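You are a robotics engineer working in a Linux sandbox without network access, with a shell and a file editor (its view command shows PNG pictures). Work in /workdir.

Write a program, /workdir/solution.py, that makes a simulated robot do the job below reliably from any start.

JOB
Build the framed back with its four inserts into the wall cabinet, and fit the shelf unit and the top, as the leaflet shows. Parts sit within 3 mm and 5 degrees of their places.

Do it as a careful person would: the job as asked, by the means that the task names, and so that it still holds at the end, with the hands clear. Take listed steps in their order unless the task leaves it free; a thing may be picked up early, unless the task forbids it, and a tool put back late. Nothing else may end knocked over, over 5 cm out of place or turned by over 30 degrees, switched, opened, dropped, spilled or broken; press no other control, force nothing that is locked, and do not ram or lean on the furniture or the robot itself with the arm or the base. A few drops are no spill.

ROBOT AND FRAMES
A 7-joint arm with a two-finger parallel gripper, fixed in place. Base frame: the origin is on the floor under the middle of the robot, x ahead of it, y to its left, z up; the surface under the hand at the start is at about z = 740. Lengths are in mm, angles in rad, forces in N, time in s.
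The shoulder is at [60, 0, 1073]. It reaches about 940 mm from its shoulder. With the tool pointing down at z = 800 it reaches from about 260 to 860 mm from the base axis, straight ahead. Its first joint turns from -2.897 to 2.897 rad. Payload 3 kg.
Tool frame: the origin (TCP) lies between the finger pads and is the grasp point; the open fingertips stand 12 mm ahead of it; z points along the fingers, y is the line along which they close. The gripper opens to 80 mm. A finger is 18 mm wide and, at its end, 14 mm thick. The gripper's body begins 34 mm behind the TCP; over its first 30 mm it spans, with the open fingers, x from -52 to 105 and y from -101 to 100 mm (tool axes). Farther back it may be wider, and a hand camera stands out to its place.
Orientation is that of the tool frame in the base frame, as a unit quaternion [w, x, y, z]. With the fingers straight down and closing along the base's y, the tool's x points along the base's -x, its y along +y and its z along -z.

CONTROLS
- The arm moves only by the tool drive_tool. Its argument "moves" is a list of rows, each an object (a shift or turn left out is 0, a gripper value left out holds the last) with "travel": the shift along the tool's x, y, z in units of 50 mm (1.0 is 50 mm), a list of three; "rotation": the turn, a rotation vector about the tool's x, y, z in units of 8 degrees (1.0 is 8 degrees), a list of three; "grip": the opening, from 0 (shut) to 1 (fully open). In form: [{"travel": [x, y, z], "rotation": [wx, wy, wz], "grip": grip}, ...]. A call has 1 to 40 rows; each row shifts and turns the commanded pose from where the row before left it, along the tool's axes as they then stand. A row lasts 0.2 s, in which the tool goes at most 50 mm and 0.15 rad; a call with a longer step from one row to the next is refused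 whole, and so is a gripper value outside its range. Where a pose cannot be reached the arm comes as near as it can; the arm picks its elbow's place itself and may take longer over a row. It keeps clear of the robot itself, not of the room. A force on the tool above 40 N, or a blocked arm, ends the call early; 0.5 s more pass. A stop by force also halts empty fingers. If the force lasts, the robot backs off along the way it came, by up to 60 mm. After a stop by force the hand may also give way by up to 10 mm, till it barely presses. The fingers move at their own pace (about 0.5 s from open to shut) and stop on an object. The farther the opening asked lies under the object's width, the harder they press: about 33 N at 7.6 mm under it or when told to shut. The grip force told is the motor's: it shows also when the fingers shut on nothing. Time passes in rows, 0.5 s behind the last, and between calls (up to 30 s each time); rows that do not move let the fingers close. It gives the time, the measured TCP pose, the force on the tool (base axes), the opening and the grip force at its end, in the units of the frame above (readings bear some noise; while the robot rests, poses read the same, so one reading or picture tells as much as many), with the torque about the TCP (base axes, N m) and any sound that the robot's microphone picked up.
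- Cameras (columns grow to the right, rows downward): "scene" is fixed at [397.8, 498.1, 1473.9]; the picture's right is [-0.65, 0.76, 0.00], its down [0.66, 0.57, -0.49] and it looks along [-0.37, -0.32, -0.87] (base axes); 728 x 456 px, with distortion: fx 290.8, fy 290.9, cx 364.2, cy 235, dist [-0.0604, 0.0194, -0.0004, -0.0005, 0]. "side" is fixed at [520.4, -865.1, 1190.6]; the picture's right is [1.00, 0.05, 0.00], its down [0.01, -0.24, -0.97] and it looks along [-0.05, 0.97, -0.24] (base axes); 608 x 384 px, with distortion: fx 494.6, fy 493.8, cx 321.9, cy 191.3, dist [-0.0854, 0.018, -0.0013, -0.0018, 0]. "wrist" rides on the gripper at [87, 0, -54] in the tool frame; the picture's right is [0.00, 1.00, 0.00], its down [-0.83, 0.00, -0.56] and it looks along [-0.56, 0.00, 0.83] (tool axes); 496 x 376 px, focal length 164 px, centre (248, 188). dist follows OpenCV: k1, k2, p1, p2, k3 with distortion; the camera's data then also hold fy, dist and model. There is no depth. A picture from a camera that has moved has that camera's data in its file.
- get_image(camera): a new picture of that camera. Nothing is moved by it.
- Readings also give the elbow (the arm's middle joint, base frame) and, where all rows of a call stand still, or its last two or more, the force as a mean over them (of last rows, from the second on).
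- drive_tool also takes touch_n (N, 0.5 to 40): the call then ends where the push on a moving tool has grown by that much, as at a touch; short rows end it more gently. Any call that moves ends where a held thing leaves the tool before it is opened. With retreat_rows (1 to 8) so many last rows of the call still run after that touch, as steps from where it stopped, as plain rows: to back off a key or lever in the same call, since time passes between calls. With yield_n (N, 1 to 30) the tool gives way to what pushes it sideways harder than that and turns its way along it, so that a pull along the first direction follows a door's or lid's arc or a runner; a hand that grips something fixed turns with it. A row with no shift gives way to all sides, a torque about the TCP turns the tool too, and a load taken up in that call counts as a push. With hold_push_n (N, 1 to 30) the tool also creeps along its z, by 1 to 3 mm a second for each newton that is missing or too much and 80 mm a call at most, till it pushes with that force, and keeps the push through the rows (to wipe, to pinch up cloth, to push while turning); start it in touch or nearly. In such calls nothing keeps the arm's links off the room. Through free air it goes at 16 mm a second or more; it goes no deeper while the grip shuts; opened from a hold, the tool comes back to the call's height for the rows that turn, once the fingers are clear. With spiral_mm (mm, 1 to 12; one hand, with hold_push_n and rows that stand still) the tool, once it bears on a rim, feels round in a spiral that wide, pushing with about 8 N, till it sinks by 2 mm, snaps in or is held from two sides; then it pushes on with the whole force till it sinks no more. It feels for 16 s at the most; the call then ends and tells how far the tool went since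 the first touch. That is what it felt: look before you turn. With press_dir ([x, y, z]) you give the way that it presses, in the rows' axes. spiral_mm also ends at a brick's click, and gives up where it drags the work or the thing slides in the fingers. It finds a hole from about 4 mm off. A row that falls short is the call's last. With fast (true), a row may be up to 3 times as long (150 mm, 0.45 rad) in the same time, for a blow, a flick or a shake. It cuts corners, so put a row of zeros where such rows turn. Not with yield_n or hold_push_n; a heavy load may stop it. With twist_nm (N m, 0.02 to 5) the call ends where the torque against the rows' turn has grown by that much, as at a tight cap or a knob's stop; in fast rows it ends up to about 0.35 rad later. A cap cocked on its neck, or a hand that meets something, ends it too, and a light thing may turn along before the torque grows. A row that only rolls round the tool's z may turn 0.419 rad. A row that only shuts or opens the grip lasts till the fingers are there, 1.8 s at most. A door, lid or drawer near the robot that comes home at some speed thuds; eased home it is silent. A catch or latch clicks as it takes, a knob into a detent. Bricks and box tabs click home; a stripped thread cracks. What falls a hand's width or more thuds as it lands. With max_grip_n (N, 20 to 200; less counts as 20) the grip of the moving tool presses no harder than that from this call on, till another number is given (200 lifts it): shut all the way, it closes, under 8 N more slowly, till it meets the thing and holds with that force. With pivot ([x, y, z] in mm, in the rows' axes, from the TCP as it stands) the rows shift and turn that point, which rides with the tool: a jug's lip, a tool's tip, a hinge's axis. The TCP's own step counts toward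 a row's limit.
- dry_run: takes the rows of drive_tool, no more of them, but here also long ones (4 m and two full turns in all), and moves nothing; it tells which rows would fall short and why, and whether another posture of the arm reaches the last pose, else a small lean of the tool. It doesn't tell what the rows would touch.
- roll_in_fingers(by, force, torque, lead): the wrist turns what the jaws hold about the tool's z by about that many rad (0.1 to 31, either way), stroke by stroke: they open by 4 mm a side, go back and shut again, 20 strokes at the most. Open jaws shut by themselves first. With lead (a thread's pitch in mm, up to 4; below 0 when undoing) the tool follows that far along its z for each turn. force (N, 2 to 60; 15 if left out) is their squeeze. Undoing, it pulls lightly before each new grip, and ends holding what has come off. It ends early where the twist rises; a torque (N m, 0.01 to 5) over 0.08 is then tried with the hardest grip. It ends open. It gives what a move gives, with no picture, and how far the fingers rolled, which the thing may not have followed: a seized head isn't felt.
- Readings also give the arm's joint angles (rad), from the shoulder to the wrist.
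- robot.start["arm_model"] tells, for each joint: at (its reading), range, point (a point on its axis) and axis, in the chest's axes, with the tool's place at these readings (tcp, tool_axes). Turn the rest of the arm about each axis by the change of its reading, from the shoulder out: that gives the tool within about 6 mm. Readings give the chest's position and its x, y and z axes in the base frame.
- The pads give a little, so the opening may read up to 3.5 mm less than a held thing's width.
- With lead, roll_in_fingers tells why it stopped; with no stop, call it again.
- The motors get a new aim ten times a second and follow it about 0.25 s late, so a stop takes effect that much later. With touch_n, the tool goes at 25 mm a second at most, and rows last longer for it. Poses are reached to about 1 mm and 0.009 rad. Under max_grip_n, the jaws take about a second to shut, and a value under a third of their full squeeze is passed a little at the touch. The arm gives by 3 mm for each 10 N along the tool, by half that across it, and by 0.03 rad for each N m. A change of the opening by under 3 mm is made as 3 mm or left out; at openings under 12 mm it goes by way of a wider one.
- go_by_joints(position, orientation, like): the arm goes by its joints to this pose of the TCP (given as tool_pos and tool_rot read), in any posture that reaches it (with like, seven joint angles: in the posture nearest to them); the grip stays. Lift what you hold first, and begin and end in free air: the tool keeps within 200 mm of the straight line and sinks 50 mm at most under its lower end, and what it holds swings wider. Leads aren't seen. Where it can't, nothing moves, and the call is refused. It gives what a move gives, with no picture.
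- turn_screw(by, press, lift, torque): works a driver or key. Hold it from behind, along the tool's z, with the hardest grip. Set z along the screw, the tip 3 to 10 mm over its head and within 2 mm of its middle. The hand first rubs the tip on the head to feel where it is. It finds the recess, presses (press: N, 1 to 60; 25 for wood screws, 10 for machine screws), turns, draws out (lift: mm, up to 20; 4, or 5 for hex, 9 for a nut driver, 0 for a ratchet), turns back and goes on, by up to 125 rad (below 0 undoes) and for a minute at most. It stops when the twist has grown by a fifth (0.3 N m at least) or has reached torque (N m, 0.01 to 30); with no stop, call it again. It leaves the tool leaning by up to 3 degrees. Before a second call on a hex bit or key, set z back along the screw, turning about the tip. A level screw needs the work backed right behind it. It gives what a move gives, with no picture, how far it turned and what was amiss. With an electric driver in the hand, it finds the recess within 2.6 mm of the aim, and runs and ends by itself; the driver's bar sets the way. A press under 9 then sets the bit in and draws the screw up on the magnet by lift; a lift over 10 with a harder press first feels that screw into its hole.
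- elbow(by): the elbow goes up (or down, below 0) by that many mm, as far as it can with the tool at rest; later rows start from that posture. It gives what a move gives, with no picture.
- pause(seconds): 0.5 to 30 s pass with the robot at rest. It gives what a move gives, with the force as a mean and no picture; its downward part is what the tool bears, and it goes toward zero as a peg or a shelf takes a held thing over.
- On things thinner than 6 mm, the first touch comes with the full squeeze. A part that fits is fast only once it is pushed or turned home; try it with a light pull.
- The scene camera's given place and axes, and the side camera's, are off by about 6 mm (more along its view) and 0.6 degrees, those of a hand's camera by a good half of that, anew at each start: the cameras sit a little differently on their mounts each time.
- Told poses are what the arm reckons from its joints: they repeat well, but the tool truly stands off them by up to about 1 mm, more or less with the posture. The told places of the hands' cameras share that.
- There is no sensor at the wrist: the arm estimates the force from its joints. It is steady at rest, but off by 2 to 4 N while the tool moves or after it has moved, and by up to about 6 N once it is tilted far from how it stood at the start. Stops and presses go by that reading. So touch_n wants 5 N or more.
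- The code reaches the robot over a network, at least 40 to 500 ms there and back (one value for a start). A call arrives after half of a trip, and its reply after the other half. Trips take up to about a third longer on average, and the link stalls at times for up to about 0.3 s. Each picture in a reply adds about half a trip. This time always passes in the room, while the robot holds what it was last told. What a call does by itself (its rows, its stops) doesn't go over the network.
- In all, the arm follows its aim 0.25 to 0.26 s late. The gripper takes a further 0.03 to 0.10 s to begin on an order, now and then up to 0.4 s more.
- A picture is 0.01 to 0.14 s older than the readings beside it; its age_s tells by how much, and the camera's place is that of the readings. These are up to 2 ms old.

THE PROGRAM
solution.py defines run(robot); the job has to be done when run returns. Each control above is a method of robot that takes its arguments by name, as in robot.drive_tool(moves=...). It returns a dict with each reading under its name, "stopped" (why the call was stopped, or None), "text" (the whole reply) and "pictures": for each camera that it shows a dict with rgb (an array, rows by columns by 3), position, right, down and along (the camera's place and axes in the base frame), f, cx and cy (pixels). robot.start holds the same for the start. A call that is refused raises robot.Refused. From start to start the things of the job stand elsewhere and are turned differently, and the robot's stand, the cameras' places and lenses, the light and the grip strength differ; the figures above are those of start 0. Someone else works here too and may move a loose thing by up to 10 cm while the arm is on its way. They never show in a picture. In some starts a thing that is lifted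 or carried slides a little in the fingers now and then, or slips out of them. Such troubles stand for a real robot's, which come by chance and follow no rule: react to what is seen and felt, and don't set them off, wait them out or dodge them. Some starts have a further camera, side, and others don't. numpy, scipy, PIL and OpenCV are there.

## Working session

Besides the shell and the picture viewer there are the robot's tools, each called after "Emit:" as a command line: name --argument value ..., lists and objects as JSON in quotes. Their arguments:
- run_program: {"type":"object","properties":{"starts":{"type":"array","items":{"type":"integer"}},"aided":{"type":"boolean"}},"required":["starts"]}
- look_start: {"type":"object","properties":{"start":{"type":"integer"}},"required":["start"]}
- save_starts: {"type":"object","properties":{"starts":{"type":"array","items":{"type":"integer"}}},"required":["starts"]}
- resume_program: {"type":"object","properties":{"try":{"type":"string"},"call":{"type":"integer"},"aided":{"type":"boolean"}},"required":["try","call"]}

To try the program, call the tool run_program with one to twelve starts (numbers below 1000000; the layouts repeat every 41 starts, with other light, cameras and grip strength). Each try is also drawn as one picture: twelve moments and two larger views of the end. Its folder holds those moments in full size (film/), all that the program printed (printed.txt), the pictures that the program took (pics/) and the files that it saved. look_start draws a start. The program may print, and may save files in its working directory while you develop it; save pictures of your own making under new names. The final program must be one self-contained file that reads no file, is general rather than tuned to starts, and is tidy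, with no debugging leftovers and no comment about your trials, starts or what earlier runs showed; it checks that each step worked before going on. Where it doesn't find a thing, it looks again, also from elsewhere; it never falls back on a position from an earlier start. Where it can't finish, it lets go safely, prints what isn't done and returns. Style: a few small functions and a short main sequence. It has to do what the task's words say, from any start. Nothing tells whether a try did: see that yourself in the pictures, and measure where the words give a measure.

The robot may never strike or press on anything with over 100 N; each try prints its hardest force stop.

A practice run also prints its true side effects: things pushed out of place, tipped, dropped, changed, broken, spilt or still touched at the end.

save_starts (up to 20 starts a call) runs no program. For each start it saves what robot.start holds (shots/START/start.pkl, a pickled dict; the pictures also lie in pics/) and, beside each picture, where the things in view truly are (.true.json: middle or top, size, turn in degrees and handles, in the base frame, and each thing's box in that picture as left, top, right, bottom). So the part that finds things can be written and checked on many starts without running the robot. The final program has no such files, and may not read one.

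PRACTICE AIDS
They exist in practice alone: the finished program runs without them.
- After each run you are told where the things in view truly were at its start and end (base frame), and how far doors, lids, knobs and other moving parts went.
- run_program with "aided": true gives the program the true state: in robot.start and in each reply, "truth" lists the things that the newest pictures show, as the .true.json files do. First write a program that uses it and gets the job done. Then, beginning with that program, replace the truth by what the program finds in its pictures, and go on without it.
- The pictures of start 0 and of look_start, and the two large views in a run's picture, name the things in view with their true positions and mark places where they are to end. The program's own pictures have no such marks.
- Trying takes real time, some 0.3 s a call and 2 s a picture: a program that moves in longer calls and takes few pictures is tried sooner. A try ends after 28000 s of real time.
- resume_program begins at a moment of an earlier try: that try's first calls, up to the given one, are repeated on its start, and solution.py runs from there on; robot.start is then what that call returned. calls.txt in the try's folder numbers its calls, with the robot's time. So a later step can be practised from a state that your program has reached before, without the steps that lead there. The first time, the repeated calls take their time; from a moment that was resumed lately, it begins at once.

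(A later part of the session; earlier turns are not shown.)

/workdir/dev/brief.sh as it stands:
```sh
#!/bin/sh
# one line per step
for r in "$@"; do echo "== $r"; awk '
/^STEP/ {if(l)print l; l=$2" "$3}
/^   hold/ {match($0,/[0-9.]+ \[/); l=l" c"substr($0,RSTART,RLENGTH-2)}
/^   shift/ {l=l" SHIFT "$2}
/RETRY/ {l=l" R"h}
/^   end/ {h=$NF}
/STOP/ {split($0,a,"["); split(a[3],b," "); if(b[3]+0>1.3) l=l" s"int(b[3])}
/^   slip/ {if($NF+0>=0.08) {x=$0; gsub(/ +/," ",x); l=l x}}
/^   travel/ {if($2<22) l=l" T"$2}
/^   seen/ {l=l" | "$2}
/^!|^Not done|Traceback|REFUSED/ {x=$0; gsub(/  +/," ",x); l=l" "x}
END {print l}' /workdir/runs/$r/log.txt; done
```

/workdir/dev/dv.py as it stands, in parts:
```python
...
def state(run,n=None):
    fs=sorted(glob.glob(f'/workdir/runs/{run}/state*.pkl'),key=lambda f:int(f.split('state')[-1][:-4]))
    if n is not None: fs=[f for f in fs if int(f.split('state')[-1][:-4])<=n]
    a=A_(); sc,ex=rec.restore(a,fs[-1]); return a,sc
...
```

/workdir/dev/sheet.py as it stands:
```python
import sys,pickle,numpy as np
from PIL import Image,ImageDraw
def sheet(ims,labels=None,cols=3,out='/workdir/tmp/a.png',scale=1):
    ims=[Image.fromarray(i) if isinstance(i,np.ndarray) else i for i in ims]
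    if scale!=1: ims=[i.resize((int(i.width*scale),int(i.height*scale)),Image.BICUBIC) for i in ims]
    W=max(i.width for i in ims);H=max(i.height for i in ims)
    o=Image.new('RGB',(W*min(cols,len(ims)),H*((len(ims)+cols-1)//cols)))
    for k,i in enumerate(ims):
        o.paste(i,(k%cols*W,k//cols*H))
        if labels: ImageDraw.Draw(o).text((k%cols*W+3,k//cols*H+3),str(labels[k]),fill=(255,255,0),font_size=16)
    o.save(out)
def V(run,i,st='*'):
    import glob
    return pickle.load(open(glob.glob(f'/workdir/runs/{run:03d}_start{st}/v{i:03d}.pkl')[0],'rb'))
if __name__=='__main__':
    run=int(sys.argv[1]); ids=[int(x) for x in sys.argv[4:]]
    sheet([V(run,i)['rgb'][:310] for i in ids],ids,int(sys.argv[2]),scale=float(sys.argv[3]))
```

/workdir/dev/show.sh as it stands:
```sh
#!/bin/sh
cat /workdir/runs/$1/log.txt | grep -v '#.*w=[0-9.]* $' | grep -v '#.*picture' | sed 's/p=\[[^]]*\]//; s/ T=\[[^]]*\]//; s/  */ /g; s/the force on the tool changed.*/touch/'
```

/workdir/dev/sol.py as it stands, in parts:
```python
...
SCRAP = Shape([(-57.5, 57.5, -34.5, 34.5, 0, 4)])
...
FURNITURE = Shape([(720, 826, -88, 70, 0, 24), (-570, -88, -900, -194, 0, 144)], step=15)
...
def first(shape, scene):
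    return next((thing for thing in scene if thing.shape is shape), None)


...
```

Emit:
run_program --starts '[425,426,427,428,429,430,431,432,433,434,435,436]'

```text
start 425: the program ran to its end; ended at 1429 s after 831 calls; force stops 0; side effects: none; picture: runs/043_start425/film.png
truly, at the start (base frame, mm): 
truly, at the end (base frame, mm): 
tood up middle rail 0
! practice drop low
! dropped shelf unit at [751.58 158.73 873.21] home [755.59 163.95 787.73]
! found again shelf unit [-10.24  -0.17  -0.06  -0.12   0.13   0.11] [-0. -0.  1.]
! found again shelf unit [53.16  0.25 -0.2   0.11 -0.31 -0.15] [-0. -0.  1.]
! practice drop route
! dropped muntin at [ 407.75  271.37 1039.88] home [112.91 469.62 784.98]
! found again muntin [-139.27  415.37   39.12  -74.82   15.26    3.52] [-0.23 -0.94  0.24]
Not done, as the muntin is not found. Still to fit: muntin, insert, insert, top rail, top.
! end
real 1622 s, waiting 1205 s, 831 calls

start 426: the program ran to its end; ended at 1649 s after 1078 calls; force stops 0; side effects: none; picture: runs/043_start426/film.png
truly, at the start (base frame, mm): 
truly, at the end (base frame, mm): wall cabinet carcass middle [342.0, 413.0, 847.0], turned -43.0 degrees; long rail middle [311.0, 379.0, 762.0], turned 137.0 degrees; long rail middle [311.0, 379.0, 936.0], turned -43.0 degrees; tenoned rail middle [311.0, 379.0, 849.0], turned 137.0 degrees; long stile middle [215.0, 469.0, 849.0], turned 138.0 degrees; short muntin middle [311.0, 379.0, 892.0], turned -43.0 degrees; long stile middle [407.0, 289.0, 849.0], turned -43.0 degrees; short muntin middle [311.0, 379.0, 806.0], turned -43.0 degrees; cherry insert middle [264.0, 423.0, 805.0], turned -43.0 degrees; cherry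 insert middle [359.0, 334.0, 805.0], turned 137.0 degrees; cherry insert middle [263.0, 424.0, 891.0], turned -43.0 degrees; cherry insert middle [358.0, 335.0, 891.0], turned 137.0 degrees; shelf unit middle [395.0, 371.0, 798.0], turned -43.0 degrees; cabinet top board middle [343.0, 413.0, 964.0], turned -43.0 degrees
 withdraw
! stood up stile 0
! practice drop low
! dropped insert at [545.16 246.86 848.74] home [552.87 239.15 776.52]
! found again insert [  1.48  -9.33  11.73   2.16  24.53 178.11] [0.02 0.27 0.96]
! measured insert [11.15  0.01  6.05 -7.3  -5.99  0.52] [ 0.1  -0.13  0.99]
! practice drop route
! dropped top at [ 434.8   534.63 1044.79] home [501.03 528.66 758.3 ]
! found again top [  8.35 -14.31  28.32  -2.9    1.43  -3.38] [-0.03 -0.05  1.  ]
! measured top [  8.34 -14.15  27.35  -3.28   1.52  -3.34] [-0.03 -0.06  1.  ]
! withdraw
! put back
! end
real 2100 s, waiting 1688 s, 1078 calls

start 427: the program ran to its end; ended at 1494 s after 895 calls; force stops 0; side effects: none; picture: runs/043_start427/film.png
truly, at the start (base frame, mm): 
truly, at the end (base frame, mm): wall cabinet carcass middle [455.0, 314.0, 847.0], turned -29.0 degrees; long rail middle [432.0, 274.0, 762.0], turned 151.0 degrees; long rail middle [432.0, 274.0, 936.0], turned -29.0 degrees; tenoned rail middle [432.0, 274.0, 849.0], turned -29.0 degrees; long stile middle [547.0, 209.0, 849.0], turned -30.0 degrees; short muntin middle [432.0, 274.0, 892.0], turned -29.0 degrees; long stile middle [317.0, 339.0, 849.0], turned 152.0 degrees; short muntin middle [432.0, 274.0, 806.0], turned -30.0 degrees; cherry insert middle [375.0, 307.0, 805.0], turned -29.0 degrees; cherry insert middle [489.0, 242.0, 805.0], turned 151.0 degrees; cherry insert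 middle [375.0, 306.0, 891.0], turned 151.0 degrees; cherry insert middle [489.0, 242.0, 891.0], turned -30.0 degrees; shelf unit middle [516.0, 287.0, 798.0], turned -29.0 degrees; cabinet top board middle [454.0, 315.0, 964.0], turned -29.0 degrees
7.93] [-0.04 -1.   -0.  ]
! stood up stile 0
! found again shelf unit [-65.63   0.09   1.3   -0.14   0.13  -0.99] [-0. -0.  1.]
! practice drop low
! dropped shelf unit at [745.32 247.41 857.35] home [748.07 250.31 787.25]
! found again shelf unit [ -7.54 -16.5    0.69   0.15  -0.08  17.8 ] [-0. -0.  1.]
! practice drop low
! dropped insert at [622.66  98.45 860.7 ] home [623.1   98.34 776.43]
! found again insert [ -0.52   3.66   7.3   -5.87 -17.01 179.01] [-0.06 -0.19  0.98]
! measured insert [ 2.41 -0.16  6.11  7.35 -6.32 -0.33] [0.11 0.12 0.99]
! end
real 1766 s, waiting 1406 s, 895 calls

start 428: the program ran to its end; ended at 974 s after 619 calls; force stops 0; side effects: none; picture: runs/043_start428/film.png
truly, at the start (base frame, mm): 
truly, at the end (base frame, mm): 
easured insert [ 0.53 -1.04 -0.13 -8.06 -0.17  0.03] [ 0.   -0.14  0.99]
! practice drop low
! dropped shelf unit at [697.79 273.65 867.07] home [700.45 276.25 787.75]
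! found again shelf unit [10.27  0.14  0.12  0.12  0.03 -0.13] [ 0. -0.  1.]
! dropped shelf unit at [699.39 258.57 986.55] home [698.9  258.16 787.7 ]
! found again shelf unit [-22.36  24.83   0.88   0.12  -0.01 -32.93] [0. 0. 1.]
! dropped insert at [ 551.36  168.26 1048.09] home [553.11 168.61 777.09]
! practice drop route
Not done, as . Still to fit: insert, insert, top rail, top.
! end
real 1167 s, waiting 891 s, 619 calls

start 429: the program ran to its end; ended at 1458 s after 937 calls; force stops 0; side effects: none; picture: runs/043_start429/film.png
truly, at the start (base frame, mm): wall cabinet carcass middle [462.0, 295.0, 847.0], turned -45.0 degrees; long rail middle [417.0, 516.0, 755.0], turned 45.0 degrees; long rail middle [308.0, 576.0, 755.0], turned 41.0 degrees; tenoned rail middle [327.0, 506.0, 754.0], turned 48.0 degrees; long stile middle [225.0, 581.0, 828.0], turned 135.0 degrees; short muntin middle [148.0, 505.0, 785.0], turned -45.0 degrees; long stile middle [263.0, 619.0, 828.0], turned -45.0 degrees; short muntin middle [187.0, 543.0, 785.0], turned -45.0 degrees; cherry insert middle [694.0, 168.0, 777.0], turned -45.0 degrees; cherry insert middle [659.0, 133.0, 777.0], turned -45.0 degrees; cherry insert middle [624.0, 98.0, 777.0], turned -45.0 degrees; cherry insert middle [588.0, 62.0, 777.0], turned -45.0 degrees; shelf unit middle [809.0, 223.0, 788.0], turned -43.0 degrees; cabinet top board middle [629.0, 463.0, 759.0], turned -2.0 degrees
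truly, at the end (base frame, mm): wall cabinet carcass middle [463.0, 295.0, 847.0], turned -45.0 degrees; long rail middle [431.0, 263.0, 762.0], turned 135.0 degrees; long rail middle [308.0, 576.0, 755.0], turned 41.0 degrees; tenoned rail middle [327.0, 506.0, 754.0], turned 48.0 degrees; long stile middle [524.0, 169.0, 849.0], turned -45.0 degrees; short muntin middle [149.0, 506.0, 785.0], turned -45.0 degrees; long stile middle [337.0, 356.0, 849.0], turned 135.0 degrees; short muntin middle [431.0, 263.0, 806.0], turned -45.0 degrees; cherry insert middle [694.0, 168.0, 777.0], turned -45.0 degrees; cherry insert middle [659.0, 133.0, 777.0], turned -45.0 degrees; cherry insert middle [624.0, 98.0, 777.0], turned -45.0 degrees; cherry insert middle [588.0, 62.0, 777.0], turned -45.0 degrees; shelf unit middle [809.0, 223.0, 788.0], turned -43.0 degrees; cabinet top board middle [629.0, 463.0, 759.0], turned -2.0 degrees
! practice drop route
! dropped muntin at [ 430.24  263.96 1039.75] home [186.34 542.93 784.75]
! found again muntin [-188.77  496.23   67.8   108.7    13.62  -19.25] [-0.35  0.88 -0.32]
! measured muntin [-190.68  498.77   65.07  107.66   13.83  -19.56] [-0.35  0.89 -0.3 ]
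! withdraw
! put back
! withdraw
! put back
! withdraw
! put back
! withdraw
! put back
! withdraw
! put back
! withdraw
! put back
Not done, as the muntin does not go in. Still to fit: muntin, insert, insert, middle rail, shelf unit, muntin, insert, insert, top rail, top.
! end
real 2315 s, waiting 1762 s, 937 calls

start 430: the program ran to its end; ended at 2808 s after 1602 calls; force stops 0; side effects: none; picture: runs/043_start430/film.png
truly, at the start (base frame, mm): 
truly, at the end (base frame, mm): 
.    0.01]
! withdraw
! stood up middle rail 3
! found again middle rail [-112.01 -112.81   36.03   87.84    7.55   94.06] [ 0.13 -0.5   0.85]
! found again middle rail [-112.81 -116.74   30.42   84.96    4.36   99.05] [ 0.05 -0.54  0.84]
! measured middle rail [-109.61 -112.84   23.37   36.5   -40.83   75.54] [ 0.1  -0.99 -0.1 ]
! withdraw
! put back
! withdraw
! put back
! withdraw
! put back
! withdraw
! withdraw
! put back
Not done, as the middle rail does not go in. Still to fit: middle rail, shelf unit, muntin, insert, insert, top rail, top.
! end
real 2643 s, waiting 2238 s, 1602 calls

start 431: the program ran to its end; ended at 2130 s after 1172 calls; force stops 0; side effects: none; picture: runs/043_start431/film.png
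truly, at the start (base frame, mm): 
truly, at the end (base frame, mm): 
 16.63 -179.18] [ 0.04  0.36 -0.93]
! measured shelf unit [  -0.66    1.04   -8.03   -4.31   -0.19 -178.97] [-0.05  0.18 -0.98]
! found again shelf unit [   4.08   -9.37  107.04    0.4  -176.52  -16.27] [0. 0. 1.]
! practice drop route
! dropped insert at [ 560.67  275.67 1021.84] home [623.32 168.37 778.54]
! found again insert [ -3.99 -14.51  40.47 -18.41  -1.14   8.97] [-0.   -0.32  0.95]
! measured insert [ -3.63 -14.34  37.11 -17.13  -1.71   8.74] [ 0.01 -0.29  0.96]
Not done, as the arm finds no free way. Still to fit: insert, top rail, top.
! end
real 2698 s, waiting 1568 s, 1172 calls

start 432: the program ran to its end; ended at 1341 s after 899 calls; force stops 0; side effects: none; picture: runs/043_start432/film.png
truly, at the start (base frame, mm): 
truly, at the end (base frame, mm): wall cabinet carcass middle [508.0, 2.0, 847.0], turned -94.0 degrees; long rail middle [462.0, 5.0, 762.0], turned -94.0 degrees; long rail middle [532.0, 148.0, 960.0], turned 41.0 degrees; tenoned rail middle [463.0, 5.0, 849.0], turned 86.0 degrees; long stile middle [471.0, 137.0, 849.0], turned 89.0 degrees; short muntin middle [463.0, 6.0, 892.0], turned -93.0 degrees; long stile middle [454.0, -126.0, 849.0], turned -96.0 degrees; short muntin middle [462.0, 6.0, 806.0], turned -94.0 degrees; cherry insert middle [467.0, 70.0, 805.0], turned -94.0 degrees; cherry insert middle [458.0, -60.0, 805.0], turned -94.0 degrees; cherry insert middle [467.0, 71.0, 891.0], turned -94.0 degrees; cherry insert middle [458.0, -59.0, 891.0], turned -94.0 degrees; shelf unit middle [509.0, -65.0, 798.0], turned -94.0 degrees; cabinet top board middle [704.0, -18.0, 759.0], turned -95.0 degrees
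me [ 460.1  -271.38  776.18]
! found again insert [  14.28  -12.01   14.27    0.08 -127.26 -127.18] [-0.  1. -0.]
! measured insert [  14.31  -12.2    14.34    0.01 -127.21 -127.21] [0. 1. 0.]
! stood up insert 2
! found again insert [ 1.4  -7.52 -0.6   0.02  0.26  7.36] [-0.99  0.13 -0.01]
! measured insert [ 1.16 -7.46 -0.54 -0.27  0.03  7.47] [-0.99  0.13 -0.  ]
! stood up insert 0
! practice drop route
! dropped top rail at [ 532.33  148.24 1009.22] home [550.65 282.84 754.4 ]
Not done, as the top rail is not found. Still to fit: top rail, top.
! end
real 1615 s, waiting 1202 s, 899 calls

start 433: the program ran to its end; ended at 1592 s after 1113 calls; force stops 0; side effects: none; picture: runs/043_start433/film.png
truly, at the start (base frame, mm): 
truly, at the end (base frame, mm): wall cabinet carcass middle [437.0, 360.0, 847.0], turned -44.0 degrees; long rail middle [405.0, 327.0, 762.0], turned 137.0 degrees; long rail middle [405.0, 327.0, 936.0], turned -44.0 degrees; tenoned rail middle [405.0, 327.0, 849.0], turned 136.0 degrees; long stile middle [309.0, 418.0, 849.0], turned 137.0 degrees; short muntin middle [405.0, 327.0, 892.0], turned -44.0 degrees; long stile middle [500.0, 236.0, 849.0], turned -44.0 degrees; short muntin middle [405.0, 327.0, 806.0], turned -43.0 degrees; cherry insert middle [358.0, 372.0, 891.0], turned -44.0 degrees; cherry insert middle [357.0, 372.0, 805.0], turned -44.0 degrees; cherry insert middle [452.0, 282.0, 805.0], turned 137.0 degrees; cherry insert middle [452.0, 282.0, 891.0], turned -44.0 degrees; shelf unit middle [489.0, 319.0, 798.0], turned -44.0 degrees; cabinet top board middle [437.0, 361.0, 964.0], turned -44.0 degrees
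    1.18 -81.84 -44.49  44.49] [ 0. -1. -0.]
! stood up stile 0
! withdraw
! practice drop low
! dropped top rail at [262.89 601.58 838.77] home [256.83 595.99 754.89]
! dropped top rail at [262.86 601.54 911.46] home [263.12 601.76 754.76]
! dropped top at [591.58 489.72 848.16] home [592.2  489.82 758.39]
! found again top [  0.01 -43.1    0.08   0.15   0.07  -0.12] [-0.  0.  1.]
! practice drop route
! dropped top at [ 554.47  469.2  1007.  ] home [591.38 479.84 758.38]
! found again top [  1.86  -6.25   0.38  -0.16   0.07 -11.52] [-0. -0.  1.]
! end
real 2037 s, waiting 1639 s, 1113 calls

start 434: the program ran to its end; ended at 748 s after 431 calls; force stops 0; side effects: none; picture: runs/043_start434/film.png
truly, at the start (base frame, mm): 
truly, at the end (base frame, mm): 
 32.59  -12.29  127.81  100.54] [-0.32  0.92 -0.21]
! measured stile [-156.85 -237.66   -0.55   24.55  114.57 -128.71] [-0.28 -0.96  0.1 ]
! found again stile [ -7.55  -7.45  28.68   0.55  -3.36 126.51] [-0.09 -0.99  0.07]
! found again stile [-134.87   10.68 -167.02  110.1   -16.53  -13.08] [0.03 0.45 0.89]
! measured stile [-131.42    4.65 -164.69  107.45  -16.84   -5.59] [-0.02  0.41  0.91]
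Not done, as the stile cannot be picked up. Still to fit: stile, stile, muntin, insert, insert, middle rail, shelf unit, muntin, insert, insert, top rail, top.
! end
real 894 s, waiting 436 s, 431 calls

start 435: the program ran to its end; ended at 2675 s after 1341 calls; force stops 0; side effects: none; picture: runs/043_start435/film.png
truly, at the start (base frame, mm): wall cabinet carcass middle [425.0, 257.0, 847.0], turned -55.0 degrees; long rail middle [324.0, 477.0, 755.0], turned 57.0 degrees; long rail middle [243.0, 501.0, 755.0], turned 41.0 degrees; tenoned rail middle [165.0, 651.0, 754.0], turned -141.0 degrees; long stile middle [190.0, 546.0, 828.0], turned 135.0 degrees; short muntin middle [113.0, 470.0, 785.0], turned -45.0 degrees; long stile middle [228.0, 584.0, 828.0], turned -45.0 degrees; short muntin middle [151.0, 508.0, 785.0], turned -45.0 degrees; cherry insert middle [659.0, 133.0, 777.0], turned -45.0 degrees; cherry insert middle [624.0, 98.0, 777.0], turned -45.0 degrees; cherry insert middle [588.0, 62.0, 777.0], turned -45.0 degrees; cherry insert middle [553.0, 27.0, 777.0], turned -45.0 degrees; shelf unit middle [774.0, 293.0, 788.0], turned 48.0 degrees; cabinet top board middle [591.0, 427.0, 759.0], turned -49.0 degrees
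truly, at the end (base frame, mm): wall cabinet carcass middle [426.0, 256.0, 847.0], turned -55.0 degrees; long rail middle [388.0, 230.0, 762.0], turned -56.0 degrees; long rail middle [243.0, 501.0, 755.0], turned 41.0 degrees; tenoned rail middle [388.0, 230.0, 849.0], turned -55.0 degrees; long stile middle [463.0, 121.0, 849.0], turned -58.0 degrees; short muntin middle [389.0, 230.0, 892.0], turned -55.0 degrees; long stile middle [313.0, 339.0, 849.0], turned 125.0 degrees; short muntin middle [388.0, 231.0, 806.0], turned -55.0 degrees; cherry insert middle [351.0, 284.0, 805.0], turned -55.0 degrees; cherry insert middle [620.0, 91.0, 800.0], turned -135.0 degrees; cherry insert middle [426.0, 176.0, 805.0], turned 125.0 degrees; cherry insert middle [553.0, 27.0, 777.0], turned -45.0 degrees; shelf unit middle [468.0, 204.0, 798.0], turned -55.0 degrees; cabinet top board middle [591.0, 427.0, 759.0], turned -49.0 degrees; split insert middle [620.0, 95.0, 812.0], turned 45.0 degrees; scrap tray middle [706.0, -23.0, 751.0], turned -45.0 degrees
t [  1.59   2.56  66.86 179.62   2.46  -2.76] [-1.    0.09  0.03]
! measured insert [ 0.15  0.35  0.25 -0.1  -0.25 -0.36] [-0.99 -0.13  0.01]
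! found again insert [   0.12   -0.57   68.82 -179.65    0.64   -0.02] [-0.99  0.14 -0.01]
! measured insert [ 0.73  0.37  0.23 -0.56 -0.58  0.85] [-0.99 -0.11  0.02]
! found again insert [-2.59  1.69 -3.12  0.47  3.11  1.29] [-1.   -0.09 -0.04]
! measured insert [-0.9  -0.4  -0.59  0.58  0.81 -0.98] [-0.99 -0.13  0.  ]
Not done, as the insert cannot be picked up. Still to fit: insert, insert, top rail, top.
! end
real 2413 s, waiting 1897 s, 1341 calls

start 436: the program ran to its end; ended at 1736 s after 1011 calls; force stops 0; side effects: none; picture: runs/043_start436/film.png
truly, at the start (base frame, mm): 
truly, at the end (base frame, mm): wall cabinet carcass middle [441.0, 300.0, 847.0], turned -54.0 degrees; long rail middle [404.0, 272.0, 762.0], turned -54.0 degrees; long rail middle [404.0, 273.0, 936.0], turned 126.0 degrees; tenoned rail middle [404.0, 273.0, 849.0], turned 126.0 degrees; long stile middle [327.0, 380.0, 849.0], turned 127.0 degrees; short muntin middle [404.0, 273.0, 892.0], turned -54.0 degrees; long stile middle [481.0, 165.0, 849.0], turned -56.0 degrees; short muntin middle [404.0, 273.0, 806.0], turned -55.0 degrees; cherry insert middle [366.0, 326.0, 805.0], turned 126.0 degrees; cherry insert middle [366.0, 325.0, 891.0], turned -54.0 degrees; cherry insert middle [442.0, 220.0, 805.0], turned 126.0 degrees; cherry insert middle [442.0, 220.0, 891.0], turned 126.0 degrees; shelf unit middle [485.0, 249.0, 798.0], turned -54.0 degrees; cabinet top board middle [441.0, 300.0, 964.0], turned -54.0 degrees
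6.09 141.53  49.18   2.46 118.39 133.59] [-0.01  1.    0.01]
! stood up bottom rail 3
! stood up bottom rail 0
! practice drop low
! dropped stile at [269.02 610.58 915.65] home [262.74 619.1  826.49]
! found again stile [ 50.02 185.27   1.29  89.09 -14.73 -14.83] [-0.  1. -0.]
! measured stile [ -2.91  28.23   0.98 -88.92  16.35 -12.93] [-0.04 -1.   -0.  ]
! stood up stile 0
! practice drop route
! dropped top at [616.43 481.53 977.16] home [642.01 530.01 757.34]
! found again top [-127.72  -12.04    0.3     0.47   -0.28  -53.46] [0.   0.01 1.  ]
! end
real 1953 s, waiting 1578 s, 1011 calls
```

```bash
cd /workdir; dev/brief.sh 043_start435 043_start431 043_start434 043_start430 043_start425 043_start429 | sed 's/slip \[[^]]*\] [0-9.]* [0-9.]* [+-][0-9.]*//g' | cut -c1-1400
```

```text
== 043_start435
0 bottom c5.0 | 0.89
1 stile c4.1 | 0.55
2 stile c3.1 | 0.62
3 muntin c2.5 | 0.69
4 insert c3.3 | 0.31
5 insert c6.7 ! practice drop low ! dropped insert at [628.12 91.99 849.15] home [623.75 97.77 776.98] ! found again insert [-14.32 53.16 13.69 89.97 2.79 2.91] [-0. 1. 0.] ! measured insert [-14.21 53.02 14.39 89.99 2.67 2.88] [0. 1. 0.] c6.0 s4 | 0.42
6 middle c2.8 | 0.88
7 shelf c0.0 ! practice drop low ! dropped shelf unit at [774.2 295.06 861.81] home [774.1 293.71 787.82] ! found again shelf unit [35.03 -0.32 -0.23 0.06 0.03 6.86] [ 0. -0. 1.] c0.0 | 0.86
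8 muntin c0.0 | 0.73
9 insert c7.1 ! stood up insert 3 c5.7 ! found again insert [-57.6 233.73 34.47 -69.25 -69.46 -69.32] [-0. 1. -0.] ! measured insert [-57.75 233.89 34.26 -69.18 -69.39 -69.26] [-0. 1. -0.] c9.6 s11 s11 R11.7 s10 s9 R8.9 s7 s7 R7.1 s6 s6 R6.4 ! withdraw s11 s10 R7.2 s5 ! stood up insert 3 c5.7 ! found again insert [ 12.62 -6.31 -0.86 -1.94 -1.2 174.67] [-1. -0.09 -0.02] ! measured insert [ 12.05 -5.76 70.14 -10.94 -178.92 -1.9 ] [-0.99 0.12 -0.01] c5.7 ! found again insert [ 1.85 3.03 64.84 -178.91 -5.17 6. ] [-0.98 -0.18 0.08] ! measured insert [ 2.36 -0.33 68.84 -179.95 2.6 1.15] [-1. -0.09 0.03] c5.7 ! found again insert [ 0.1 0.62 67.16 -179.62 0.35 3.71] [-1. 0.1 0.02] ! measured insert [ -1.18 -1.09 68.73 -179.5 2.88 2.04] [-0.99 0.13 -0. ] c5.7 ! found again insert [ 10.55 -1.22 1.07 -3.08 0.45 177.77] [ 1. -0.09 0.03] ! measured insert [ -0.49 -0.02 69.19 -179.92 -0.07 -0.11] [-0.99 -0.13 0. ] c5.7 ! found again insert [ 7.76 0.48 -0.21 -0.6 2.85 2.1 ] [-0.99 -0.09 -0.05] ! measured insert [ 0.2 0.05 0.22 -0.05 -0.14 -0.11] [-0.99 -0.13 0.01] c5.7 ! found again insert [ 0.52 1.36 67.27 4.01 -178.44 -0.41] [ 1. -0.08 0.02] ! measured insert [ 0.09 -0.42 -0.06 0.1 0.17 0.4 ] [-0.99 -0.12 0. ] c5.7 ! found again insert [ 1.59 2.56 66.86 179.62 2.46 -2.76] [-1. 0.09 0.03] ! measured insert [ 0.15 0.35 0.25 -0.1 -0.25 -0.36] [-0.99 -0.13 0.01] c5.7 ! found again insert [ 0.12
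== 043_start431
0 bottom SHIFT bottom c9.2 ! dropped bottom rail at [445.55 387.98 834.47] home [358.45 578.87 756.29] ! found again bottom rail [-101.91 41.13 23.25 89.07 0.19 0.03] [-0. 1. 0.02] ! measured bottom rail [-101.79 11.58 22.6 0.19 -127.04 -127.29] [-0. 1. -0.] c2.5 ! found again bottom rail [ 0.18 -0.66 60.9 0.44 -179.89 0.48] [ 0. 1. -0.] ! measured bottom rail [-0.27 -1.04 31. -0.71 0.07 0.3 ] [-0. 1. 0.01] c1.8 ! stood up bottom rail 3 c1.9 ! stood up bottom rail 0 SHIFT bottom c7.2 | 0.89
1 stile c5.4 | 0.51
2 stile c3.1 | 0.77
3 muntin c2.5 | 0.65
4 insert c5.3 | 0.35
5 insert c4.2 | 0.52
6 middle c6.3 ! dropped middle rail at [371.98 646.8 845.71] home [371.42 646.96 755.87] c6.0 | 0.92
7 shelf c1.0 ! practice drop route ! dropped shelf unit at [753.79 351.24 974.61] home [880.19 261.39 789.32] ! found again shelf unit [ 3.61 -41.7 157.91 5.9 -162.53 -34.74] [ 0.2 0.39 -0.9 ] ! measured shelf unit [ -1.79 -33.44 150.45 -166.65 -2.34 1.56] [ 0. -0.21 -0.98] ! found again shelf unit [ -0.08 6.63 -6.44 -5.82 17.07 -178.47] [-0.06 0.39 -0.92] ! measured shelf unit [ 0.12 0.68 -0.26 -0.04 0.1 0.25] [ 0. -0.21 -0.98] ! rake shelf unit [850.54 316.64 814.62] [ 0.19 0.24 -0.95] [-35.62 5.19 0. ] False ! found again shelf unit [ 61.95 -1.54 -3.47 6.03 -51.67 -4.05] [-0.74 -0.32 -0.59] ! found again shelf unit [10.01 4.02 -0.56 6.54 -0.31 -0.2 ] [-0. -0.32 -0.95] ! measured shelf unit [ 7.42 0.42 -6.54 -1.46 1.2 0.09] [ 0.02 -0.18 -0.98] ! found again shelf unit [ 48.82 4.47 5.31 8.42 -53.72 -4.78] [-0.75 -0.34 -0.57] ! measured shelf unit [ 1.18 0.2 8.39 0.12 -1.32 -0.14] [-0. -0.18 -0.98] ! found again shelf unit [ 47.59 5.25 -4.15 8.31 -52.35 -4.62] [-0.75 -0.34 -0.57] ! found again shelf unit [-0.22 4.81 -1.39 9.09 0.05 0.33] [-0. -0.33 -0.94] ! measured shelf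 unit [0.06 0.79 0.43 0.15 0.21 0.43] [ 0. -0.18 -0.98] ! rake shelf unit [690.43 447.92 794.54] [ 0.25 -0.18 -0.95] [ 14.44 -32.98 0. ] False ! found again shelf unit [ -0.35 5.32 0.44 4.22 16.63 -179.18] [ 0.04 0.36 -0.93] ! measured shelf unit [ -0.66 1.04 -8.03 -4.31 -0.19 -178.97] [-0.05 0.18 -0.98] ! foun
8 muntin c0.0 | 0.65
9 insert c1.6 | 0.60
10 insert c0.0 ! practice drop route ! dropped insert at [ 560.67 275.67 1021.84] home [623.32 168.37 778.54] ! found again insert [ -3.99 -14.51 40.47 -18.41 -1.14 8.97] [-0. -0.32 0.95] ! measured insert [ -3.63 -14.34 37.11 -17.13 -1.71 8.74] [ 0.01 -0.29 0.96] SHIFT insert c6.2 Not done, as the arm finds no free way. Still to fit: insert, top rail, top. ! end
== 043_start434
0 bottom SHIFT bottom c8.3 | 0.87
1 stile c11.7 ! practice drop low ! dropped stile at [128.94 756.6 907.83] home [122.05 760.83 827.69] ! found again stile [159.15 179.74 8.22 -54.99 -83.38 -98.76] [0.87 0.49 0.1 ] ! measured stile [158.93 180.13 7.89 -54.06 -84.68 -99.83] [0.85 0.52 0.1 ] c3.1 ! found again stile [-179.45 -397.59 32.59 -12.29 127.81 100.54] [-0.32 0.92 -0.21] ! measured stile [-156.85 -237.66 -0.55 24.55 114.57 -128.71] [-0.28 -0.96 0.1 ] ! found again stile [ -7.55 -7.45 28.68 0.55 -3.36 126.51] [-0.09 -0.99 0.07] ! found again stile [-134.87 10.68 -167.02 110.1 -16.53 -13.08] [0.03 0.45 0.89] ! measured stile [-131.42 4.65 -164.69 107.45 -16.84 -5.59] [-0.02 0.41 0.91] c4.3 c4.1 c4.1 c4.1 c4.1 c4.1 c4.1 Not done, as the stile cannot be picked up. Still to fit: stile, stile, muntin, insert, insert, middle rail, shelf unit, muntin, insert, insert, top rail, top. ! end
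== 043_start430
0 bottom c2.8 | 0.91
1 stile c4.1 ! dropped stile at [333.67 618.95 918.63] home [333.78 619.91 828.62] ! found again stile [208.43 36.12 11.15 59.45 -61.83 -76.9 ] [-0.01 0.98 0.21] ! measured stile [208.41 36.12 10.79 58.92 -62.1 -76.22] [0.01 0.98 0.21] SHIFT stile c3.1 | 0.51
2 stile c2.3 ! practice drop route ! dropped stile at [295.68 580.68 899.29] home [368.49 698.41 746.45] ! found again stile [ 7.9 51.48 104.53 90.03 -4.98 -5.04] [0. 1. 0.] ! measured stile [ 7.53 51.6 105.28 -6.73 -124.15 123.95] [-0. -1. 0.] SHIFT stile c5.5 ! dropped stile at [307.64 682.86 908.81] home [307.59 683.16 746.5 ] c5.0 ! stood up stile 0 c3.1 | 0.73 SHIFT middle
3 muntin c2.5 | 0.68
4 insert c10.4  s4 | 0.63
5 insert c1.5 | 0.43
6 middle c4.3 ! practice drop low ! dropped middle rail at [451.57 570.24 814.59] home [443.5 561.95 754.5 ] ! found again middle rail [ 7.03 0.32 6.48 4.76 123.72 126.11] [-0. 1. 0.02] ! measured middle rail [ 7.07 0.4 6.07 -88.95 3.46 -3.56] [ 0. -1. 0.02] SHIFT top c6.0 ! stood up middle rail 3 ! rake middle rail [725.56 70.58 837.76] [-0.31 0.02 -0.95] [-23.53 27.24 0. ] False ! found again middle rail [-125.67 -81.04 58.13 -4.93 -7.1 -89.9 ] [-0. 1. -0.02] ! measured middle rail [-126.63 -81.03 58.3 -6.46 -5.51 -89.88] [-0. 1. 0.01] c0.8 s6 s6 R5.6 s5 R4.3 s3 s3 R4.1 s3 s3 R2.9 ! withdraw s3 s3 R4.9 s4 s4 R3.9 s3 s3 R3.3 s3 s2 R3.0 s2 ! stood up middle rail 3 c0.1 ! found again middle rail [-112.01 -112.81 36.03 87.84 7.55 94.06] [ 0.13 -0.5 0.85] ! found again middle rail [-112.81 -116.74 30.42 84.96 4.36 99.05] [ 0.05 -0.54 0.84] ! measured middle rail [-109.61 -112.84 23.37 36.5 -40.83 75.54] [ 0.1 -0.99 -0.1 ] c4.5 s6 s5 R6.3 s6 s6 R6.6 s6 s6 R6.4 s6 s6 R6.3 ! withdraw s6 s5 R6.2 s6 s6 R6.3 s6 s6 R6.3 s6 s6 R6.4 s6 s6 R6.4 ! put back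 R2.9 c5.6 s6 s6 R6.7 s6 s6 R6.4 s6 s6 R6.5 s6 s6 R6.6 ! withdraw s6 s6 R6.6 s6 s6 R6.4 s6 s6 R6.4 s6 s6 R6.5 s6 s6 R6.4 ! put back R3.7 R3.4 c5.6 s6 s6 R6.4 s6 s6 R6.4 s6 s6 R6.4 s6 s5 R6.3 ! withdraw s6 s6 R6.3 s6 s6 R6.4 s6 s6 R6.4 s6 s6 R6.3 s6 s6 R6.2 ! put back R4.6 R4.7 R6.0 R7.0 ! withdraw R5.4 R6.5 R6.4 R11.3 R3.8 c7.2 s6 s6 R6.4 s
== 043_start425
0 bottom SHIFT bottom c10.7 ! practice drop low ! dropped bottom rail at [363.77 505.17 815.72] home [356.11 497.92 754.91] c9.6 | 0.91
1 stile c4.1 | 0.59
2 stile c3.1 | 0.73 SHIFT middle SHIFT top
3 muntin c2.5 | 0.70
4 insert c3.3 | 0.69
5 insert c3.9 | 0.68
6 middle c7.9 ! dropped middle rail at [305.34 523.02 844.4 ] home [304.49 524.31 754.67] ! found again middle rail [ -0.6 8.86 5.82 -90.96 0.38 0.1 ] [-0. -1. -0.02] ! measured middle rail [ -1.1 8.75 5.56 0.28 127.27 127.11] [-0. 1. -0.] SHIFT middle c1.6 ! stood up middle rail 2 c0.1 ! stood up middle rail 0 SHIFT middle c2.8 | 0.96
7 shelf c0.0 ! practice drop low ! dropped shelf unit at [751.58 158.73 873.21] home [755.59 163.95 787.73] ! found again shelf unit [-10.24 -0.17 -0.06 -0.12 0.13 0.11] [-0. -0. 1.] c1.8 ! found again shelf unit [53.16 0.25 -0.2 0.11 -0.31 -0.15] [-0. -0. 1.] c0.0 | 0.89
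8 muntin c0.0 ! practice drop route ! dropped muntin at [ 407.75 271.37 1039.88] home [112.91 469.62 784.98] ! found again muntin [-139.27 415.37 39.12 -74.82 15.26 3.52] [-0.23 -0.94 0.24] Not done, as the muntin is not found. Still to fit: muntin, insert, insert, top rail, top. ! end
== 043_start429
0 bottom c6.1 | 0.91
1 stile c4.1 | 0.64
2 stile c3.1 | 0.71
3 muntin c2.5 ! practice drop route ! dropped muntin at [ 430.24 263.96 1039.75] home [186.34 542.93 784.75] ! found again muntin [-188.77 496.23 67.8 108.7 13.62 -19.25] [-0.35 0.88 -0.32] ! measured muntin [-190.68 498.77 65.07 107.66 13.83 -19.56] [-0.35 0.89 -0.3 ] c1.0 s80 R80.3 s80 R79.9 s79 R79.8 s79 R80.0 ! withdraw s80 R80.1 s80 R79.9 s79 R80.1 s79 R80.0 s79 R79.8 ! put back c1.0 s79 R79.9 s79 R80.0 s79 R80.0 s80 R79.9 ! withdraw s80 R80.7 s80 R80.2 s80 R80.5 s80 R80.1 s80 R80.2 ! put back c1.0 s80 R80.7 s80 R80.5 s80 R80.5 s80 R80.5 ! withdraw s80 R80.1 s80 R80.1 s79 R80.0 s80 R80.1 s79 R79.9 ! put back c1.0 s80 R80.2 s80 R80.2 s80 R80.2 s79 R80.2 ! withdraw s80 R80.0 s79 R79.9 s79 R80.2 s80 R80.4 s80 R80.1 ! put back c1.0 s80 R80.7 s80 R80.4 s80 R80.4 s79 R80.2 ! withdraw s80 R80.0 s79 R79.6 s79 R79.6 s79 R79.6 s79 R79.6 ! put back c1.0 s80 R80.2 s80 R80.6 s80 R80.4 s80 R80.2 ! withdraw s80 R80.3 s79 R80.2 s80 R80.2 s80 R80.0 s79 R79.9 ! put back Not done, as the muntin does not go in. Still to fit: muntin, insert, insert, middle rail, shelf unit, muntin, insert, insert, top rail, top. ! end
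```

```bash
cd /workdir; dev/show.sh 043_start435 | awk '/^STEP 9/{f=1} f' | awk '/stood up/{g=1} g' | grep -v "travel\|crack \[0 1" | cut -c1-130 | head -60; cd dev; python - <<'E'
from dv import *
for run in sorted(glob.glob('/workdir/runs/04[1-3]*')):
    try: a,sc=state(run.split('/')[-1],100)
    except Exception as e: print(run,e); continue
    s=first(SCRAP,sc); print(run[-12:], s and (inv(first(FURNITURE,sc).pose)@s.pose)[:3,3].round(), end='; ')
E
```

```text
! stood up insert 3
 hold insert 5.7 [-39.5 0. -22. 168.04 0. 64.51] [0. 0. 0. 0. 0. 0.]
 watch [('carcass', 0.63), ('top', 0.87)]
 far fit 0.39 [-0.29 1.47 0.6 0.47 -0.08 0.1 ]
 watch [('carcass', 0.83), ('top', 0.92)]
 crack [0.53 0.87]
 insert 4 0.74 1.15 [813. 288. 742.] [-0. 1. -0.]
 crack [0.53 0.85]
 insert 4 0.73 1.11 [813. 288. 742.] [-0. 1. -0.02]
 crack [0.53 0.87]
 insert 4 0.71 1.12 [813. 288. 742.] [-0. 1. 0.]
 crack [0.53 0.85]
 insert 4 0.71 1.09 [813. 288. 742.] [0. 1. 0.01]
 crack [0.53 0.85]
 insert 4 0.71 1.09 [813. 288. 742.] [-0. 1. -0.02]
 crack [0.53 0.85]
 insert 4 0.7 1.08 [813. 288. 742.] [-0. 1. -0.02]
 crack [0.53 0.86]
 insert 4 0.7 1.08 [813. 288. 743.] [ 0. 1. -0.01]
 crack [0.53 0.86]
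 insert 4 0.7 1.08 [813. 288. 743.] [-0. 1. -0.01]
 crack [0.53 0.85]
 insert 4 0.69 1.07 [813. 288. 742.] [-0. 1. -0.02]
 crack [0.53 0.85]
 insert 4 0.69 1.07 [813. 288. 742.] [-0. 1. -0.02]
 crack [0.53 0.85]
 insert 4 0.68 1.07 [813. 288. 742.] [0. 1. 0.01]
 crack [0.55 0.85]
 insert 4 0.63 0.69 [805. 281. 756.] [-0. 1. -0.]
! found again insert [-57.6 233.73 34.47 -69.25 -69.46 -69.32] [-0. 1. -0.]
 crack [0.53 0.87]
 insert 4 0.73 1.12 [814. 288. 742.] [-0. 1. -0.01]
 crack [0.53 0.87]
 insert 4 0.73 1.15 [814. 288. 742.] [-0. 1. -0.]
 crack [0.53 0.87]
 insert 4 0.73 1.15 [814. 288. 742.] [ 0. 1. -0.]
 crack [0.53 0.87]
 insert 4 0.72 1.1 [814. 288. 742.] [0. 1. 0.01]
 crack [0.53 0.87]
 insert 4 0.71 1.1 [814. 288. 742.] [-0. 1. -0.01]
 crack [0.53 0.87]
 insert 4 0.71 1.1 [814. 288. 742.] [-0. 1. -0.01]
 crack [0.53 0.87]
 insert 4 0.71 1.1 [814. 288. 742.] [0. 1. 0.01]
 crack [0.53 0.87]
 insert 4 0.71 1.1 [814. 288. 742.] [0. 1. 0.01]
 crack [0.53 0.86]
 insert 4 0.71 1.13 [814. 288. 742.] [0. 1. 0.]
 crack [0.53 0.87]
 insert 4 0.69 1.08 [814. 288. 742.] [-0. 1. -0.01]
 crack [0.53 0.87]
 insert 4 0.69 1.08 [814. 288. 742.] [-0. 1. -0.01]
 crack [0.55 0.85]
 insert 4 0.6 0.67 [806. 281. 755.] [-0. 1. 0.]
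 crack [0.53 0.87]
 insert 4 0.6 1.02 [814. 288. 742.] [-0. 1. -0.]
! measured insert [-57.75 233.89 34.26 -69.18 -69.39 -69.26] [-0. 1. -0.]
 hold insert 9.6 [-12.5 13.74 -34.5 85.58 32.85 32.85] [0. 0. 0. 0. 0. 0.]
 watch [('insert', 0.95)]
 far fit 0.95 [ 0.31 -0.06 -0.43 0.01 -0.05 0.01]
041_start373 [624. 285.   0.]; 041_start378 [623. 285.   1.]; 041_start382 [624. 284.   0.]; 041_start388 [624. 285.   1.]; 041_start393 [624. 285.   0.]; 041_start396 [624. 285.  -0.]; 041_start398 [624. 286.   1.]; 041_start399 [624. 288.   2.]; 041_start400 [625. 284.   1.]; 041_start402 [625. 284.   1.]; 041_start404 [625. 285.   0.]; 041_start406 [625. 283.   1.]; 042_start410 [652. 329.   1.]; 042_start411 [625. 284.   1.]; 042_start412 [624. 286.   1.]; 042_start413 [624. 285.   1.]; 042_start415 [624. 285.   1.]; 042_start416 [624. 284.   1.]; 042_start417 [624. 285.   1.]; 042_start418 [624. 286.   0.]; 042_start420 [625. 283.   2.]; 042_start421 [649. 293.   1.]; 042_start422 [624. 284.   1.]; 042_start424 [625. 285.   1.]; 043_start425 [624. 286.  -0.]; 043_start426 [625. 284.   2.]; 043_start427 [624. 284.   2.]; 043_start428 [624. 284.   1.]; 043_start429 [623. 286.  -0.]; 043_start430 [624. 285.   0.]; 043_start431 [624. 285.   2.]; 043_start432 [625. 285.   1.]; 043_start433 [624. 285.   0.]; 043_start434 [625. 283.   2.]; 043_start435 None; 043_start436 [625. 285.   2.]; 
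```

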